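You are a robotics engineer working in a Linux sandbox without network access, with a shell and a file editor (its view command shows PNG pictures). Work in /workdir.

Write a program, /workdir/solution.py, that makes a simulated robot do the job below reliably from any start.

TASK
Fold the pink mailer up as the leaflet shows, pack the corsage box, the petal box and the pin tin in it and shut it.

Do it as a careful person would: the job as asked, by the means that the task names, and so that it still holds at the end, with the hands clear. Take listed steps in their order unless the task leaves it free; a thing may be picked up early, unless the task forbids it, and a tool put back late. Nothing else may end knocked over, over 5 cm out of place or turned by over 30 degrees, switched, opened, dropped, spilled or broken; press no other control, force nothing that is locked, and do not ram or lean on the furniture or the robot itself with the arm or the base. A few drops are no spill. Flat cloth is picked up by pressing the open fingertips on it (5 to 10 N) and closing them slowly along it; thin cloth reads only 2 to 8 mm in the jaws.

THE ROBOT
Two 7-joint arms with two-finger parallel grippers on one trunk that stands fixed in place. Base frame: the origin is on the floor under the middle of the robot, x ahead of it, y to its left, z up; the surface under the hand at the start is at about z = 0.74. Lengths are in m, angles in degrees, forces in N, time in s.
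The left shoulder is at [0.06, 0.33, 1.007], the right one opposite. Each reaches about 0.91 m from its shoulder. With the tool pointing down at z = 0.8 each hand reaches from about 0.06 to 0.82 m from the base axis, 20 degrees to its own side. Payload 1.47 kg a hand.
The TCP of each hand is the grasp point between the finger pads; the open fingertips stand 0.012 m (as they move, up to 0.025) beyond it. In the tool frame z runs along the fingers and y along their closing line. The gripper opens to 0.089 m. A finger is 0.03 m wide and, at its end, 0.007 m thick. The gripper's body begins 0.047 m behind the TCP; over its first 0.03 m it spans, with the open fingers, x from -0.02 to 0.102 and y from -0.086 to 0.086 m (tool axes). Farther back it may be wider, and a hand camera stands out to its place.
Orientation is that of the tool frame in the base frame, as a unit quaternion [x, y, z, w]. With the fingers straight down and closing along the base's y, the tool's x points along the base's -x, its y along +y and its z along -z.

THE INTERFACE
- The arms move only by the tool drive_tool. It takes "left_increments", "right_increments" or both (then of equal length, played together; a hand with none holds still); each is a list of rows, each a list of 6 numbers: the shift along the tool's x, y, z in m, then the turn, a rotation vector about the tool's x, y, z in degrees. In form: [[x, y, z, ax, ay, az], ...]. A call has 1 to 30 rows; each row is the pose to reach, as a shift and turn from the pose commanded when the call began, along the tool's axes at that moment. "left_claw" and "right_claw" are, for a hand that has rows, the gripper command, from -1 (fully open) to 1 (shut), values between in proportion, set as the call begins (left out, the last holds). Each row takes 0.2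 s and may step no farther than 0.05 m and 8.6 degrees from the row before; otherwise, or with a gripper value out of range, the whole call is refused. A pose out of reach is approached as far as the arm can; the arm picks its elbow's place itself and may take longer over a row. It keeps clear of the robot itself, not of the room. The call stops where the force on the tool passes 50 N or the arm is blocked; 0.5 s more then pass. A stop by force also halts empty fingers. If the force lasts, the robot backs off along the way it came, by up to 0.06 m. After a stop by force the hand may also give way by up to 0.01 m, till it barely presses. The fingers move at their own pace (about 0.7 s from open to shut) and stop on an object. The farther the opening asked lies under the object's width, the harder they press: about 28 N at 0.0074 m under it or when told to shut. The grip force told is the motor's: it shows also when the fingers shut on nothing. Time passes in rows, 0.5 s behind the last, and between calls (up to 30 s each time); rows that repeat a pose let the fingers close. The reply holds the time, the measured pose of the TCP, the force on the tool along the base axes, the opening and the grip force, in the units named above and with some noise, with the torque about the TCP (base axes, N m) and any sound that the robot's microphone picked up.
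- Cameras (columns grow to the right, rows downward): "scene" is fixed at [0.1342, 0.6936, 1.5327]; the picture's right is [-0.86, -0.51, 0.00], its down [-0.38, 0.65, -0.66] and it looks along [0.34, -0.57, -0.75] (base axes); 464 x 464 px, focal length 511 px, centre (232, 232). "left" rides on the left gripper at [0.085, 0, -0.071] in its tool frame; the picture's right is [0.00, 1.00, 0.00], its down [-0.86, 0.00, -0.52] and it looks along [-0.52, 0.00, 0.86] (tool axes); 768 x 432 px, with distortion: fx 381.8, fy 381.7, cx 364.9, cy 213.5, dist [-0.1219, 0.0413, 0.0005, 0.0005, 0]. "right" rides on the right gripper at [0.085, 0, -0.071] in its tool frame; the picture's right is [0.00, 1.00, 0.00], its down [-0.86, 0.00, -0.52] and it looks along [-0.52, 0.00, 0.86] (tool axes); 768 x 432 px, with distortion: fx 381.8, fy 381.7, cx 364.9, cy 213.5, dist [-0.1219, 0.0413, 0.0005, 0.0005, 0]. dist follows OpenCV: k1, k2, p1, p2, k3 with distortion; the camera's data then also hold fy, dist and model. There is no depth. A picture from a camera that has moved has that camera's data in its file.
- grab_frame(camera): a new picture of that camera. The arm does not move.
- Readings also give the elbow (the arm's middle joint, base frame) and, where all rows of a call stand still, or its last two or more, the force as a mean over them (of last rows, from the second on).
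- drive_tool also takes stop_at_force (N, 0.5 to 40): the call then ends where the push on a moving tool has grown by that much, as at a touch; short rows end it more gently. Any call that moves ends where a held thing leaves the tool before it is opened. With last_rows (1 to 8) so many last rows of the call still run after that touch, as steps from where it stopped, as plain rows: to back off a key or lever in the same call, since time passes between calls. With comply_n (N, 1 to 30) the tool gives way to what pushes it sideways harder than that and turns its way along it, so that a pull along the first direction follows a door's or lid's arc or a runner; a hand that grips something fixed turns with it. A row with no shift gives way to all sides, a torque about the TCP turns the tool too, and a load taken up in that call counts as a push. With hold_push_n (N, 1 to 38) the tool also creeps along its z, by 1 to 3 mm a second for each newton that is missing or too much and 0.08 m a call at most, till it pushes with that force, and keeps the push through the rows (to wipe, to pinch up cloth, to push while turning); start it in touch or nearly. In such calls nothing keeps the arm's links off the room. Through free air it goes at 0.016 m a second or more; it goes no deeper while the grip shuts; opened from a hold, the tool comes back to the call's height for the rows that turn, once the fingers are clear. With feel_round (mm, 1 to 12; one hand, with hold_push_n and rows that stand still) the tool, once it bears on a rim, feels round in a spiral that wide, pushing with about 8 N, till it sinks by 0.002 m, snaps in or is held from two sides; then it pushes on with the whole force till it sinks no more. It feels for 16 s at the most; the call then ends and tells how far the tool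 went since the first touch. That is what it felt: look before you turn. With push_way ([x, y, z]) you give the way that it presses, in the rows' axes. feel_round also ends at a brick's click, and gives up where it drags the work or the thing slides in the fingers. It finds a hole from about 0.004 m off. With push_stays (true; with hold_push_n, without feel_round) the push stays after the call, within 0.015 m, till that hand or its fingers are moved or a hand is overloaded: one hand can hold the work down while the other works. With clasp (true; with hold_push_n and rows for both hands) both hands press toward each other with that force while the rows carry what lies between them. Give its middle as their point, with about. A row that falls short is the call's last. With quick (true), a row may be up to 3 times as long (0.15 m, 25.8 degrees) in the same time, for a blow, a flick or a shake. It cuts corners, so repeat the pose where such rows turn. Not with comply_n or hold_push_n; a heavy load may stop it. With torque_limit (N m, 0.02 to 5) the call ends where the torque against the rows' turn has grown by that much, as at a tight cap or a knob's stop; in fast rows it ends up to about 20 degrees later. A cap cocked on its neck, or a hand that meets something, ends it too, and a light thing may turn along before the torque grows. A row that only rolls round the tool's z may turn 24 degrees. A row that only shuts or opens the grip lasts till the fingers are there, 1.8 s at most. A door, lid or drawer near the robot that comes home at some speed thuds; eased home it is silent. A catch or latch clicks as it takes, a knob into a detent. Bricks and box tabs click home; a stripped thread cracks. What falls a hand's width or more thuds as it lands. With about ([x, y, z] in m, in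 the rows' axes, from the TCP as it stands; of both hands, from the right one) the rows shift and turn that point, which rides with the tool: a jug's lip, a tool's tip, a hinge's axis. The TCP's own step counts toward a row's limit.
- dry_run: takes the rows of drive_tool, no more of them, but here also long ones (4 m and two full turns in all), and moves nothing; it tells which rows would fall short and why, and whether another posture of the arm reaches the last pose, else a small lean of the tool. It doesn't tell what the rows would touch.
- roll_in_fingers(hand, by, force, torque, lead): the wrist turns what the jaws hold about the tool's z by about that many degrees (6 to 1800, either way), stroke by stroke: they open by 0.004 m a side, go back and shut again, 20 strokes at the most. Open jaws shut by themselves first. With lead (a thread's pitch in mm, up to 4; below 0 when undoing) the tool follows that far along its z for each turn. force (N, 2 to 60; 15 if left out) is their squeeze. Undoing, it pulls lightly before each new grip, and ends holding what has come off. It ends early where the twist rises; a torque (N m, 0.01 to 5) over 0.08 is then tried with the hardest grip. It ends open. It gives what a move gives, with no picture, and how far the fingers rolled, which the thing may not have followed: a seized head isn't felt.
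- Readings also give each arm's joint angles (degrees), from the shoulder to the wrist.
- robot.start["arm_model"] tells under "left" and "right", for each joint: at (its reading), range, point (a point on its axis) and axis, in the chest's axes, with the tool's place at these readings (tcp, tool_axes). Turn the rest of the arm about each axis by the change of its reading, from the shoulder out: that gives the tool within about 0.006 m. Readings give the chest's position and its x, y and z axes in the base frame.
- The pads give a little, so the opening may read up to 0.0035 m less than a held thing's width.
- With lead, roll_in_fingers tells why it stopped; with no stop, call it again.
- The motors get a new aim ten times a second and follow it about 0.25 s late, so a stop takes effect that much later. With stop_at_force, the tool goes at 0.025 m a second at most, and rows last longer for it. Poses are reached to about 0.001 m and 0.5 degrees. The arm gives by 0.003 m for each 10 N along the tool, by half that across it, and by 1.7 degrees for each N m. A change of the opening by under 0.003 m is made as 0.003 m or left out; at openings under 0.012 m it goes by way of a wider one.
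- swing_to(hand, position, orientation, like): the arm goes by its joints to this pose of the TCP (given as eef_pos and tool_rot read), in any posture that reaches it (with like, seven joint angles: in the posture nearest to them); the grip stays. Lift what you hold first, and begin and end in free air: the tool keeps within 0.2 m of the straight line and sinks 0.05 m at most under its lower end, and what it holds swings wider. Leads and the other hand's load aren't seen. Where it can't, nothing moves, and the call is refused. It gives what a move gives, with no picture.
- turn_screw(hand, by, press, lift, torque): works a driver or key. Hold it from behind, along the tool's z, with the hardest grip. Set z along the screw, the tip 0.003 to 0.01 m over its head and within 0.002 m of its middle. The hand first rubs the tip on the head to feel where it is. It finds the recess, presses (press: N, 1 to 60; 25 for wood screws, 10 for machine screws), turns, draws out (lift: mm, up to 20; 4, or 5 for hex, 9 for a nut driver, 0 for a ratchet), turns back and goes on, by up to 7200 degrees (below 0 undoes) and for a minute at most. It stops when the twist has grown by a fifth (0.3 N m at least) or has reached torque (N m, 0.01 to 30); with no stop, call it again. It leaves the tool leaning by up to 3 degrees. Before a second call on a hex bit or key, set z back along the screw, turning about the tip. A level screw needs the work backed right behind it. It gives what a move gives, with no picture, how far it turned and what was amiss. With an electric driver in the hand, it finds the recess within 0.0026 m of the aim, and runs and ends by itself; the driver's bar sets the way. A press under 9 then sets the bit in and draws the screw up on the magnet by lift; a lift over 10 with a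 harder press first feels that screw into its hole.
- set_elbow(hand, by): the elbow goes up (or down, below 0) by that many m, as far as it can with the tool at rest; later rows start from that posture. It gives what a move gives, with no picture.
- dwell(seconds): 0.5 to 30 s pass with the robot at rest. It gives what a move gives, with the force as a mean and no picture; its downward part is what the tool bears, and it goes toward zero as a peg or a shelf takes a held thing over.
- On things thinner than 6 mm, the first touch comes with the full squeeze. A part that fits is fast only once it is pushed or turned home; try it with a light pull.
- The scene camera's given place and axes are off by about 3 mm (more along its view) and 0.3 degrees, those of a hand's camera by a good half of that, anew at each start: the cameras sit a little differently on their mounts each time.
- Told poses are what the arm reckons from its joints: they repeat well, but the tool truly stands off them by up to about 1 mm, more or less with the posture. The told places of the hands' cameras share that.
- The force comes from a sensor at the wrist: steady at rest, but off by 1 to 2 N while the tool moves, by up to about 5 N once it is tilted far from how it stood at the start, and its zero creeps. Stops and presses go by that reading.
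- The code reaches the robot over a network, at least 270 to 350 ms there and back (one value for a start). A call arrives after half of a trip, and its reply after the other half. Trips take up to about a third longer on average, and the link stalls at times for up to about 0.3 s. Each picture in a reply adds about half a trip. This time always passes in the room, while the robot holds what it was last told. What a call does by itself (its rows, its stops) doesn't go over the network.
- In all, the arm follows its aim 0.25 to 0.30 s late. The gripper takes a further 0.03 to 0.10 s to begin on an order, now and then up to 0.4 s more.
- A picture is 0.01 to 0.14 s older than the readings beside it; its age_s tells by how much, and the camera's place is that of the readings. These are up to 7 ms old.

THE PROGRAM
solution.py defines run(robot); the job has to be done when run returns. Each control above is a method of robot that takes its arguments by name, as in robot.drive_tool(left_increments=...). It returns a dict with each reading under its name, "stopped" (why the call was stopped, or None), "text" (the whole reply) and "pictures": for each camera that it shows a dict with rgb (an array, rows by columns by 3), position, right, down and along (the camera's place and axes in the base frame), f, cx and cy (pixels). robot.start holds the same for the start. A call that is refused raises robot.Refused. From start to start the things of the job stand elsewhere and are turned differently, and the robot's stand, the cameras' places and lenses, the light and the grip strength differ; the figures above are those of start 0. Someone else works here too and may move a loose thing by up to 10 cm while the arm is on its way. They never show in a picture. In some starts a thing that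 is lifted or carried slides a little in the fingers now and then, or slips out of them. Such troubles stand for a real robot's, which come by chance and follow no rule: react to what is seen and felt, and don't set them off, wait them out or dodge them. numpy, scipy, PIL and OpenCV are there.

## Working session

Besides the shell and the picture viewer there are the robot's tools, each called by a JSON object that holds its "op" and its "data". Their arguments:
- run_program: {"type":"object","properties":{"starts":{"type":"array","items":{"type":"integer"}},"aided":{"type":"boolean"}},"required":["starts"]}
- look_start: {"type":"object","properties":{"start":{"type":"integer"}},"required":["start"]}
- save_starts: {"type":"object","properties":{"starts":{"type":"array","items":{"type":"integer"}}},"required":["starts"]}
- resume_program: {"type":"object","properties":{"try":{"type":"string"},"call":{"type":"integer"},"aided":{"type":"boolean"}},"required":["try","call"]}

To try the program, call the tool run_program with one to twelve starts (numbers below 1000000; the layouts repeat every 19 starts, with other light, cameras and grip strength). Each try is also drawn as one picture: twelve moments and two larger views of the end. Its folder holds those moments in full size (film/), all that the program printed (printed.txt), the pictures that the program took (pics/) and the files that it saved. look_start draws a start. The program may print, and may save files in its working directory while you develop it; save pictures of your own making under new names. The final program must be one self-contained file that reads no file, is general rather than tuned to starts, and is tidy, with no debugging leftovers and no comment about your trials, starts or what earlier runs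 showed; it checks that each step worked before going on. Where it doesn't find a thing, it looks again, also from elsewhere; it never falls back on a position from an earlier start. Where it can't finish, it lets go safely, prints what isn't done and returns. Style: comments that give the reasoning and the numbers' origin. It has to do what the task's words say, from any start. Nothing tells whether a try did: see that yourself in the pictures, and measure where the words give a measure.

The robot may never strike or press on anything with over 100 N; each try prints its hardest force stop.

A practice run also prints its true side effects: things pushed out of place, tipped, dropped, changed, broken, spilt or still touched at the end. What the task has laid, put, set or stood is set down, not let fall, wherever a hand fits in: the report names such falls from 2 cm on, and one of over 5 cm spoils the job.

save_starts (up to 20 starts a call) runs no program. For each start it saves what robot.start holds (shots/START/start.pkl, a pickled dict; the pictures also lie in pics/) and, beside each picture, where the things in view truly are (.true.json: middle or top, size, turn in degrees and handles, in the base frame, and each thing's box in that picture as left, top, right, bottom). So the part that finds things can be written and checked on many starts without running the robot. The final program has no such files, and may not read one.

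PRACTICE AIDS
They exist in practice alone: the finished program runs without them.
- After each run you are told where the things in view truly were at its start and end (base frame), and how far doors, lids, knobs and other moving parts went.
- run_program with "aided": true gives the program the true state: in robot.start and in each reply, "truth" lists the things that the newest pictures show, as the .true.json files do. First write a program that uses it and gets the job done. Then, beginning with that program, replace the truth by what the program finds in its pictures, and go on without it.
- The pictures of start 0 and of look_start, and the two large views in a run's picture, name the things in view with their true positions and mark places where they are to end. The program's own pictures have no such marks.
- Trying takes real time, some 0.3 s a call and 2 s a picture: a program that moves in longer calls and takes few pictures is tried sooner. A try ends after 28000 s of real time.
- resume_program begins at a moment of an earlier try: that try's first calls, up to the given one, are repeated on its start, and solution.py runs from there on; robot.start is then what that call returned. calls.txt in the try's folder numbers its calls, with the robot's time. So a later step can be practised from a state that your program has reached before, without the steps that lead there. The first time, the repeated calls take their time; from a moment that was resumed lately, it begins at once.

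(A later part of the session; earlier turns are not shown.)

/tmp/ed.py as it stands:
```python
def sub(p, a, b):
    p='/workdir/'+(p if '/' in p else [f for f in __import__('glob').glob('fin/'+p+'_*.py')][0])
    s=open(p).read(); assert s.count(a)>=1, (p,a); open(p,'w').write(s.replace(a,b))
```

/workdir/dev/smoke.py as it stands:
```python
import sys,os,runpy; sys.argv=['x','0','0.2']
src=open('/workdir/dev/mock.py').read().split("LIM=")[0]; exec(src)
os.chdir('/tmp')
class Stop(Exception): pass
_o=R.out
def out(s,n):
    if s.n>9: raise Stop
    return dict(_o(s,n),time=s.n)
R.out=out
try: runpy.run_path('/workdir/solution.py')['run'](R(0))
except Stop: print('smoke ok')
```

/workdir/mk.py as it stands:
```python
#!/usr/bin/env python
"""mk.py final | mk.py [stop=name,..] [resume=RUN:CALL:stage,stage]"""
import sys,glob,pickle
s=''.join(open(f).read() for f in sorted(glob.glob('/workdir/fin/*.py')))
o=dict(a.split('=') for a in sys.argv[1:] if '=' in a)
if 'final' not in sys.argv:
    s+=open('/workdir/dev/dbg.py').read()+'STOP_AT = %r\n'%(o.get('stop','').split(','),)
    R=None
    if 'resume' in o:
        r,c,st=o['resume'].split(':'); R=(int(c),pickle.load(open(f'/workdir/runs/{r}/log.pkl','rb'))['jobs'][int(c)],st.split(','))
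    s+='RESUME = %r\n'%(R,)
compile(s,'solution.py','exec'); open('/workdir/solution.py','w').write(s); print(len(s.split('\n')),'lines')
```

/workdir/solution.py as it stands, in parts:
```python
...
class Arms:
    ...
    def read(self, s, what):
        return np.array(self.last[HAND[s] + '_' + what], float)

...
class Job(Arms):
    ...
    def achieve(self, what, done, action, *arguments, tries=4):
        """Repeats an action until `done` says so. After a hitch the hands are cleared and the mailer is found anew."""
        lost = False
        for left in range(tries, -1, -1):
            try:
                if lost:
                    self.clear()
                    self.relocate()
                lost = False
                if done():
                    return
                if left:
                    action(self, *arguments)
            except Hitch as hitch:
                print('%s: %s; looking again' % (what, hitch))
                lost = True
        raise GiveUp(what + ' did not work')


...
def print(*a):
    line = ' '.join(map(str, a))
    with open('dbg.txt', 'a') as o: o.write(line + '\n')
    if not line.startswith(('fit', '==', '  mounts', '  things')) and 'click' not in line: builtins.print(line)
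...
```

{"op": "run_program", "data": {"starts": [136,112,42,8], "aided": true}}

```text
start 136: the program ran to its end; ended at 114 s after 57 calls; force stops 0; side effects: none; picture: runs/098_start136/film.png
truly, at the start (base frame, m): pink mailer middle [0.479, 0.035, 0.741], turned -137.0 degrees; corsage box middle [0.331, -0.241, 0.756], turned 68.0 degrees; pink mailer inside top [0.481, 0.032, 0.743], turned -137.0 degrees; petal box middle [0.41, -0.272, 0.755], turned 68.0 degrees; pin tin middle [0.489, -0.303, 0.754], turned 68.0 degrees; pink mailer front wall middle [0.415, 0.102, 0.741], turned to 0.0 degrees (shut 90.0, open 0.0); pink mailer back wall middle [0.543, -0.033, 0.741], turned to -0.0 degrees (shut 90.0, open 0.0); pink mailer left outer wall middle [0.577, 0.128, 0.741], turned to 0.0 degrees (shut 90.0, open 0.0); pink mailer left front ear middle [0.508, 0.189, 0.741], turned to -0.0 degrees (shut 90.0, open 0.0); pink mailer right outer wall middle [0.381, -0.058, 0.741], turned to 0.0 degrees (shut 90.0, open 0.0); pink mailer right front ear middle [0.323, 0.014, 0.741], turned to -0.0 degrees (shut 90.0, open 0.0); order board middle [0.41, -0.272, 0.743], turned 68.0 degrees; pink mailer left wall top middle [0.602, 0.152, 0.741], turned to 0.0 degrees (shut 90.0, open 0.0); pink mailer right wall top middle [0.355, -0.082, 0.741], turned to 0.0 degrees (shut 90.0, open 0.0); pink mailer left back ear middle [0.634, 0.056, 0.741], turned to 0.0 degrees (shut 90.0, open 0.0); pink mailer right back ear middle [0.449, -0.119, 0.741], turned to 0.0 degrees (shut 90.0, open 0.0)
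truly, at the end (base frame, m): pink mailer middle [0.399, 0.198, 0.742], turned -88.0 degrees; pink mailer inside top [0.403, 0.198, 0.743], turned -88.0 degrees; pin tin middle [0.489, -0.303, 0.754], turned 68.0 degrees; pink mailer right inner wall middle [0.405, -0.006, 0.742], turned to -0.0 degrees (shut 90.0, open 0.0); pink mailer left inner wall middle [0.394, 0.402, 0.742], turned to -0.0 degrees (shut 90.0, open 0.0); pink mailer right wall top middle [0.404, 0.028, 0.742], turned to 0.5 degrees (shut 90.0, open 0.0); pink mailer left wall top middle [0.395, 0.368, 0.742], turned to 0.5 degrees (shut 90.0, open 0.0); pink mailer right front ear middle [0.321, 0.069, 0.764], turned to 0.0 degrees (shut 90.0, open 0.0); pink mailer right outer wall middle [0.403, 0.063, 0.742], turned to -0.0 degrees (shut 90.0, open 0.0); pink mailer left outer wall middle [0.395, 0.333, 0.742], turned to 0.1 degrees (shut 90.0, open 0.0); pink mailer left front ear middle [0.314, 0.323, 0.764], turned to 0.2 degrees (shut 90.0, open 0.0); pink mailer left back ear middle [0.487, 0.328, 0.742], turned to 0.4 degrees (shut 90.0, open 0.0); pink mailer right back ear middle [0.494, 0.073, 0.742], turned to 0.1 degrees (shut 90.0, open 0.0); order board middle [0.41, -0.272, 0.743], turned 68.0 degrees; pink mailer left lid wing middle [0.581, 0.319, 0.742], turned to 0.4 degrees (shut 90.0, open 0.0); pink mailer right lid wing middle [0.588, 0.088, 0.742], turned to 0.1 degrees (shut 90.0, open 0.0)
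truly, parts that move: pink mailer front wall turns from 90 (shut) to 0 (open) degrees: 0 at the start, 0 to 87.6 on the way, 47.5 at the end; pink mailer back wall turns from 90 (shut) to 0 (open) degrees: -0 at the start, -0 to 3.1 on the way, -0 at the end; pink mailer left outer wall turns from 90 (shut) to 0 (open) degrees: 0 at the start, 0 to 0.4 on the way, 0.1 at the end; pink mailer left front ear turns from 90 (shut) to 0 (open) degrees: -0 at the start, -0 to 0.2 on the way, 0.2 at the end; pink mailer right outer wall turns from 90 (shut) to 0 (open) degrees: 0 at the start, 0 to 0.1 on the way, -0 at the end; pink mailer right front ear turns from 90 (shut) to 0 (open) degrees: -0 at the start, -0 to -0 on the way, 0 at the end; pink mailer left wall top turns from 90 (shut) to 0 (open) degrees: 0 at the start, 0 to 0.5 on the way, 0.5 at the end; pink mailer right wall top turns from 90 (shut) to 0 (open) degrees: 0 at the start, 0 to 0.5 on the way, 0.5 at the end
Stopped: stop for the test. Not done: folding the mailer, packing, shutting the mailer.

start 112: the program ran to its end; ended at 119 s after 57 calls; force stops 0; side effects: none; picture: runs/098_start112/film.png
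truly, at the start (base frame, m): pink mailer middle [0.394, -0.008, 0.741], turned -124.0 degrees; corsage box middle [0.385, -0.398, 0.756], turned 121.0 degrees; pink mailer inside top [0.398, -0.01, 0.743], turned -124.0 degrees; petal box middle [0.458, -0.355, 0.755], turned 121.0 degrees; pin tin middle [0.531, -0.311, 0.754], turned 121.0 degrees; pink mailer back wall middle [0.472, -0.06, 0.741], turned to -0.0 degrees (shut 90.0, open 0.0); pink mailer left back ear middle [0.541, 0.047, 0.741], turned to 0.0 degrees (shut 90.0, open 0.0); pink mailer left outer wall middle [0.469, 0.104, 0.741], turned to 0.0 degrees (shut 90.0, open 0.0); pink mailer left wall top middle [0.488, 0.133, 0.741], turned to 0.0 degrees (shut 90.0, open 0.0); pink mailer lid middle [0.548, -0.11, 0.741], turned to 0.0 degrees (shut 90.0, open 0.0); pink mailer front wall middle [0.317, 0.043, 0.741], turned to 0.0 degrees (shut 90.0, open 0.0); pink mailer left lid wing middle [0.613, -0.014, 0.741], turned to 0.0 degrees (shut 90.0, open 0.0); pink mailer left front ear middle [0.388, 0.149, 0.741], turned to -0.0 degrees (shut 90.0, open 0.0); pink mailer left inner wall middle [0.507, 0.162, 0.741], turned to 0.0 degrees (shut 90.0, open 0.0); pink mailer right back ear middle [0.4, -0.165, 0.741], turned to 0.0 degrees (shut 90.0, open 0.0); pink mailer right outer wall middle [0.32, -0.121, 0.741], turned to 0.0 degrees (shut 90.0, open 0.0)
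truly, at the end (base frame, m): pink mailer middle [0.4, 0.196, 0.742], turned -89.0 degrees; corsage box middle [0.385, -0.398, 0.756], turned 121.0 degrees; pink mailer inside top [0.404, 0.196, 0.743], turned -89.0 degrees; petal box middle [0.458, -0.355, 0.755], turned 121.0 degrees; pin tin middle [0.531, -0.311, 0.754], turned 121.0 degrees; pink mailer right inner wall middle [0.402, -0.008, 0.742], turned to -0.0 degrees (shut 90.0, open 0.0); pink mailer left inner wall middle [0.398, 0.4, 0.742], turned to -0.0 degrees (shut 90.0, open 0.0); pink mailer right wall top middle [0.402, 0.026, 0.742], turned to 0.5 degrees (shut 90.0, open 0.0); pink mailer left wall top middle [0.398, 0.366, 0.742], turned to 0.4 degrees (shut 90.0, open 0.0); pink mailer right front ear middle [0.319, 0.068, 0.764], turned to 0.0 degrees (shut 90.0, open 0.0); pink mailer right outer wall middle [0.401, 0.061, 0.742], turned to -0.0 degrees (shut 90.0, open 0.0); pink mailer left outer wall middle [0.398, 0.331, 0.742], turned to 0.0 degrees (shut 90.0, open 0.0); pink mailer left front ear middle [0.316, 0.323, 0.764], turned to 0.2 degrees (shut 90.0, open 0.0); pink mailer right back ear middle [0.493, 0.07, 0.742], turned to 0.2 degrees (shut 90.0, open 0.0); pink mailer left back ear middle [0.49, 0.325, 0.742], turned to 0.1 degrees (shut 90.0, open 0.0); pink mailer right lid wing middle [0.587, 0.083, 0.742], turned to 0.2 degrees (shut 90.0, open 0.0)
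truly, parts that move: pink mailer back wall turns from 90 (shut) to 0 (open) degrees: -0 at the start, -0 to 3.6 on the way, -0 at the end; pink mailer left back ear turns from 90 (shut) to 0 (open) degrees: 0 at the start, 0 to 0.1 on the way, 0.1 at the end; pink mailer left outer wall turns from 90 (shut) to 0 (open) degrees: 0 at the start, 0 to 0.1 on the way, 0 at the end; pink mailer left wall top turns from 90 (shut) to 0 (open) degrees: 0 at the start, 0 to 0.5 on the way, 0.4 at the end; pink mailer lid turns from 90 (shut) to 0 (open) degrees: 0 at the start, 0 to 0 on the way, 0 at the end; pink mailer front wall turns from 90 (shut) to 0 (open) degrees: 0 at the start, 0 to 87.4 on the way, 47.3 at the end; pink mailer left lid wing turns from 90 (shut) to 0 (open) degrees: 0 at the start, 0 to 0 on the way, 0 at the end; pink mailer left front ear turns from 90 (shut) to 0 (open) degrees: -0 at the start, -0.1 to 0.2 on the way, 0.2 at the end
Stopped: stop for the test. Not done: folding the mailer, packing, shutting the mailer.

start 42: the program ran to its end; ended at 119 s after 58 calls; force stops 0; side effects: none; picture: runs/098_start42/film.png
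truly, at the start (base frame, m): pink mailer middle [0.585, 0.284, 0.741], turned -40.0 degrees; corsage box middle [0.614, -0.275, 0.756], turned -147.0 degrees; pink mailer inside top [0.588, 0.287, 0.743], turned -40.0 degrees; petal box middle [0.567, -0.204, 0.755], turned -147.0 degrees; pin tin middle [0.521, -0.132, 0.754], turned -147.0 degrees; order board middle [0.567, -0.204, 0.743], turned -147.0 degrees; pink mailer left front ear middle [0.428, 0.295, 0.741], turned to -0.0 degrees (shut 90.0, open 0.0); pink mailer front wall middle [0.525, 0.213, 0.741], turned to 0.0 degrees (shut 90.0, open 0.0); pink mailer left outer wall middle [0.481, 0.371, 0.741], turned to 0.0 degrees (shut 90.0, open 0.0); pink mailer left wall top middle [0.455, 0.393, 0.741], turned to 0.0 degrees (shut 90.0, open 0.0); pink mailer left inner wall middle [0.428, 0.415, 0.741], turned to 0.0 degrees (shut 90.0, open 0.0); pink mailer right front ear middle [0.624, 0.132, 0.741], turned to -0.0 degrees (shut 90.0, open 0.0); pink mailer left back ear middle [0.546, 0.436, 0.741], turned to 0.0 degrees (shut 90.0, open 0.0); pink mailer back wall middle [0.645, 0.355, 0.741], turned to -0.0 degrees (shut 90.0, open 0.0); pink mailer right outer wall middle [0.688, 0.197, 0.741], turned to 0.0 degrees (shut 90.0, open 0.0)
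truly, at the end (base frame, m): pink mailer middle [0.497, 0.202, 0.742], turned -89.0 degrees; corsage box middle [0.614, -0.275, 0.756], turned -147.0 degrees; pink mailer inside top [0.501, 0.202, 0.743], turned -89.0 degrees; petal box middle [0.567, -0.204, 0.755], turned -147.0 degrees; pin tin middle [0.521, -0.132, 0.754], turned -147.0 degrees; pink mailer right inner wall middle [0.502, -0.002, 0.742], turned to 0.0 degrees (shut 90.0, open 0.0); pink mailer left inner wall middle [0.492, 0.406, 0.742], turned to 0.0 degrees (shut 90.0, open 0.0); pink mailer right wall top middle [0.501, 0.032, 0.742], turned to 0.4 degrees (shut 90.0, open 0.0); pink mailer left wall top middle [0.493, 0.372, 0.742], turned to 0.5 degrees (shut 90.0, open 0.0); pink mailer right front ear middle [0.418, 0.073, 0.764], turned to 0.0 degrees (shut 90.0, open 0.0); pink mailer left front ear middle [0.412, 0.327, 0.764], turned to 0.1 degrees (shut 90.0, open 0.0); pink mailer right outer wall middle [0.5, 0.067, 0.742], turned to -0.0 degrees (shut 90.0, open 0.0); pink mailer left outer wall middle [0.494, 0.337, 0.742], turned to 0.2 degrees (shut 90.0, open 0.0); order board middle [0.567, -0.204, 0.743], turned -147.0 degrees; pink mailer right back ear middle [0.591, 0.077, 0.742], turned to 0.1 degrees (shut 90.0, open 0.0); pink mailer left back ear middle [0.586, 0.331, 0.742], turned to 1.3 degrees (shut 90.0, open 0.0)
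truly, parts that move: pink mailer left front ear turns from 90 (shut) to 0 (open) degrees: -0 at the start, -0 to 0.1 on the way, 0.1 at the end; pink mailer front wall turns from 90 (shut) to 0 (open) degrees: 0 at the start, -0.6 to 89.1 on the way, 48.3 at the end; pink mailer left outer wall turns from 90 (shut) to 0 (open) degrees: 0 at the start, 0 to 1.3 on the way, 0.2 at the end; pink mailer left wall top turns from 90 (shut) to 0 (open) degrees: 0 at the start, 0 to 0.5 on the way, 0.5 at the end; pink mailer left inner wall turns from 90 (shut) to 0 (open) degrees: 0 at the start, 0 to 0 on the way, 0 at the end; pink mailer right front ear turns from 90 (shut) to 0 (open) degrees: -0 at the start, -0 to -0 on the way, 0 at the end; pink mailer left back ear turns from 90 (shut) to 0 (open) degrees: 0 at the start, 0 to 1.3 on the way, 1.3 at the end; pink mailer back wall turns from 90 (shut) to 0 (open) degrees: -0 at the start, -0 to 2.6 on the way, 0 at the end
Stopped: stop for the test. Not done: folding the mailer, packing, shutting the mailer.

start 8: the program ran to its end; ended at 102 s after 51 calls; force stops 0; side effects: none; picture: runs/098_start8/film.png
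truly, at the start (base frame, m): pink mailer middle [0.438, 0.255, 0.741], turned -103.0 degrees; corsage box middle [0.511, 0.004, 0.756], turned 34.0 degrees; pink mailer inside top [0.442, 0.254, 0.743], turned -103.0 degrees; petal box middle [0.559, -0.066, 0.755], turned 34.0 degrees; pin tin middle [0.607, -0.136, 0.754], turned 34.0 degrees; order board middle [0.559, -0.066, 0.743], turned 34.0 degrees; pink mailer front wall middle [0.347, 0.276, 0.741], turned to 0.0 degrees (shut 90.0, open 0.0); pink mailer left outer wall middle [0.468, 0.387, 0.741], turned to 0.0 degrees (shut 90.0, open 0.0); pink mailer left front ear middle [0.377, 0.4, 0.741], turned to -0.0 degrees (shut 90.0, open 0.0); pink mailer right inner wall middle [0.392, 0.056, 0.741], turned to 0.0 degrees (shut 90.0, open 0.0); pink mailer left wall top middle [0.476, 0.421, 0.741], turned to 0.0 degrees (shut 90.0, open 0.0); pink mailer back wall middle [0.529, 0.234, 0.741], turned to -0.0 degrees (shut 90.0, open 0.0); pink mailer right wall top middle [0.4, 0.089, 0.741], turned to 0.0 degrees (shut 90.0, open 0.0); pink mailer left back ear middle [0.556, 0.359, 0.741], turned to 0.0 degrees (shut 90.0, open 0.0); pink mailer right back ear middle [0.499, 0.11, 0.741], turned to 0.0 degrees (shut 90.0, open 0.0); pink mailer left inner wall middle [0.483, 0.454, 0.741], turned to 0.0 degrees (shut 90.0, open 0.0)
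truly, at the end (base frame, m): pink mailer middle [0.428, 0.315, 0.742], turned -88.0 degrees; corsage box middle [0.511, 0.004, 0.756], turned 34.0 degrees; pink mailer inside top [0.432, 0.315, 0.743], turned -88.0 degrees; pink mailer left front ear middle [0.342, 0.439, 0.764], turned to 0.1 degrees (shut 90.0, open 0.0); pink mailer left inner wall middle [0.421, 0.519, 0.742], turned to -0.0 degrees (shut 90.0, open 0.0); pink mailer left wall top middle [0.422, 0.485, 0.742], turned to 0.6 degrees (shut 90.0, open 0.0); pink mailer left outer wall middle [0.423, 0.45, 0.742], turned to -0.0 degrees (shut 90.0, open 0.0); pink mailer right inner wall middle [0.435, 0.111, 0.742], turned to -0.0 degrees (shut 90.0, open 0.0); pink mailer right wall top middle [0.434, 0.145, 0.742], turned to 0.4 degrees (shut 90.0, open 0.0); pink mailer right front ear middle [0.351, 0.185, 0.764], turned to 0.7 degrees (shut 90.0, open 0.0); pink mailer left back ear middle [0.515, 0.445, 0.742], turned to 0.4 degrees (shut 90.0, open 0.0); pink mailer right outer wall middle [0.433, 0.18, 0.742], turned to -0.0 degrees (shut 90.0, open 0.0); order board middle [0.559, -0.066, 0.743], turned 34.0 degrees; pink mailer front wall middle [0.346, 0.312, 0.765], turned to 47.6 degrees (shut 90.0, open 0.0); pink mailer right back ear middle [0.524, 0.191, 0.742], turned to 0.0 degrees (shut 90.0, open 0.0); pink mailer left lid wing middle [0.609, 0.437, 0.742], turned to 0.4 degrees (shut 90.0, open 0.0)
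truly, parts that move: pink mailer front wall turns from 90 (shut) to 0 (open) degrees: 0 at the start, 0 to 87.8 on the way, 47.6 at the end; pink mailer left outer wall turns from 90 (shut) to 0 (open) degrees: 0 at the start, 0 to 0.4 on the way, -0 at the end; pink mailer left front ear turns from 90 (shut) to 0 (open) degrees: -0 at the start, -0 to 0.1 on the way, 0.1 at the end; pink mailer right inner wall turns from 90 (shut) to 0 (open) degrees: 0 at the start, 0 to 0 on the way, -0 at the end; pink mailer left wall top turns from 90 (shut) to 0 (open) degrees: 0 at the start, 0 to 0.7 on the way, 0.6 at the end; pink mailer back wall turns from 90 (shut) to 0 (open) degrees: -0 at the start, -0.1 to 3.8 on the way, -0.1 at the end; pink mailer right wall top turns from 90 (shut) to 0 (open) degrees: 0 at the start, 0 to 0.4 on the way, 0.4 at the end; pink mailer left back ear turns from 90 (shut) to 0 (open) degrees: 0 at the start, 0 to 0.4 on the way, 0.4 at the end
Stopped: stop for the test. Not done: folding the mailer, packing, shutting the mailer.
```

```bash
cd /workdir && for r in runs/098_start*; do echo $r; grep -E -A1 "lift_front" $r/trace.txt | sed -n '4,6p;9p;12p' | sed -E 's/l \[[^]]*\] (F\[[^]]*\]) w[0-9.]+ \|/\1/; s/q \[[^]]*\] //; s/ t=[0-9]+ lift_front:[0-9]+//' | cut -c1-130; done
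```

```text
runs/098_start112
#43 | F[-2, 3, 26] r [-121, -66, 22] F[0, 1, 1] w30.1 |  | [70, 23, 5, 130, -93, 32, 64] ey-176
#44 | F[-1, 3, 25] r [-95, -58, 46] F[-5, 1, 0] w31.1 | front=37 | [73, 23, 5, 129, -97, 43, 66] ey-173
#45 | F[2, 0, 23] r [-102, -57, 36] F[2, 4, 3] w3.2 | front=40 | [74, 25, 5, 129, -98, 45, 68] ey-166
#48 | F[0, 0, 0] r [-61, -57, 62] F[0, 1, 0] w3.2 | back=2 front=87 | [22, 25, 38, 126, -17, 22, -19] ey-240
#51 t=108 swing:822 | F[0, 0, 0] r [5, -235, 210] F[0, 2, 0] w40.0 | front=47 | [-59, -35, 70, 142, 92, 84, -124] ey-172 SWING_TO
runs/098_start136
#43 | F[-1, 4, 22] r [-122, -67, 22] F[-1, 1, 0] w30.1 |  | [69, 23, 6, 131, -94, 32, 65] ey-177
#44 | F[-1, 4, 22] r [-96, -59, 45] F[-4, 0, -2] w30.7 | front=37 | [72, 23, 6, 130, -98, 44, 66] ey-173
#45 | F[4, 0, 19] r [-103, -59, 36] F[1, 1, 2] w2.9 | front=39 | [73, 24, 6, 130, -100, 45, 69] ey-167
#48 | F[0, 0, 0] r [-61, -60, 61] F[0, 0, 1] w2.9 | front=88 back=2 | [23, 25, 37, 126, -17, 21, -20] ey-239
#51 t=106 swing:822 | F[0, 0, 0] r [3, -237, 209] F[-1, 0, 0] w40.0 | front=48 | [-59, -35, 70, 142, 92, 84, -125] ey-172 SWING_TO
runs/098_start42
#44 | F[-1, 2, 18] r [-123, -72, 22] F[-2, 0, 0] w30.0 |  | [61, 27, 0, 124, -100, 24, 60] ey-172
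#45 | F[0, 2, 18] r [-97, -63, 45] F[-4, 0, -3] w30.8 | front=37 | [64, 27, 0, 123, -108, 35, 65] ey-168
#46 | F[4, -1, 16] r [-105, -63, 36] F[0, 0, 2] w3.2 | front=39 | [65, 28, 0, 124, -110, 37, 69] ey-163
#49 | F[0, -1, 1] r [-61, -63, 62] F[0, 0, 0] w3.2 | front=89 | [15, 35, 38, 112, -21, 30, -27] ey-248
#52 t=110 swing:822 | F[0, -2, 1] r [-34, -240, 210] F[0, 0, 0] w40.0 | front=48 | [-76, -34, 84, 133, 93, 84, -124] ey-161 SWING_
runs/098_start8
#37 | F[-2, 5, 25] r [-123, -93, 22] F[0, 0, -1] w30.0 |  | [76, 23, 7, 131, -88, 36, 65] ey-172
#38 | F[-1, 4, 24] r [-96, -85, 45] F[-4, 0, -2] w30.7 | front=37 | [79, 23, 6, 130, -92, 47, 67] ey-169
#39 | F[4, 0, 21] r [-103, -85, 36] F[2, -1, 1] w2.9 | front=39 | [80, 25, 6, 130, -92, 49, 68] ey-162
#42 | F[0, 0, -2] r [-61, -84, 62] F[0, 0, 0] w2.9 | front=88 back=2 | [30, 22, 34, 130, -14, 20, -16] ey-230
#45 t=93 swing:822 | F[0, 0, -2] r [-26, -238, 210] F[0, 0, 0] w40.1 | front=48 back=4 | [-59, -36, 86, 133, 102, 72, -116] ey-160
```

```bash
cd /workdir && python - <<'E'
exec(open('/tmp/ed.py').read())
sub('f', """                if left:
                    action(self, *arguments)
""", """                if 0 < left < tries:
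                    print('%s: trying again' % what)
                if left:
                    action(self, *arguments)
""")
E
python mk.py final && python dev/smoke.py | tail -1 && cp solution.py solution_099.py && cp -r fin fin_099 && diff solution_088.py solution_099.py
```

```text
1904 lines
Stopped: the blank or the table's edge was not found. Not done: finding the things, folding the mailer, packing, shutting the mailer.
1028a1029,1030
>                 if 0 < left < tries:
>                     print('%s: trying again' % what)
1172a1175
>     # Only with its elbow at the highest does the right arm clear the trunk and keep its wrist bent for the fold.
1174,1176c1177,1178
<     job.both([pressing(0.16).moved((0, 0.12, 0))], [wait.moved((0.06, -0.12, 0.12)), wait.up(0.08)], openings={1: 0, -1: w})
<     if job.read(-1, 'joint angles')[5] < 20:      # a straight wrist can't follow the fold; a higher elbow bends it
<         job.swing(-1, wait.up(0.08), inward={-1: -3})
---
>     job.swing(-1, wait.moved((0.1, 0, 0.15)), inward={-1: 0})
>     job.both([pressing(0.16).moved((0, 0.12, 0))], [wait.up(0.08)], openings={1: 0, -1: w})
1179c1181,1183
<     job.go(1, pressing(-0.001), pressing(-0.001).moved(F.vec(-F.local(M.o)[0] / 0.6 - 0.008, 0, 0)), step=0.003)
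---
>     # The arm gives 0.5 mm a newton: 8 N slide the blank, and 20 N then hold it against the 5 N of the scoop.
>     slid = pressing(-0.001).moved(F.vec(-F.local(M.o)[0] / 0.6 - 0.008, 0, 0))
>     job.go(1, pressing(-0.001), slid, slid.up(-0.006), step=0.003)
1185c1189
<     job.go(1, job.aim[1].up(0.02), watch_pose(F, 1))
---
>     job.go(1, slid.up(0.02), watch_pose(F, 1))
```

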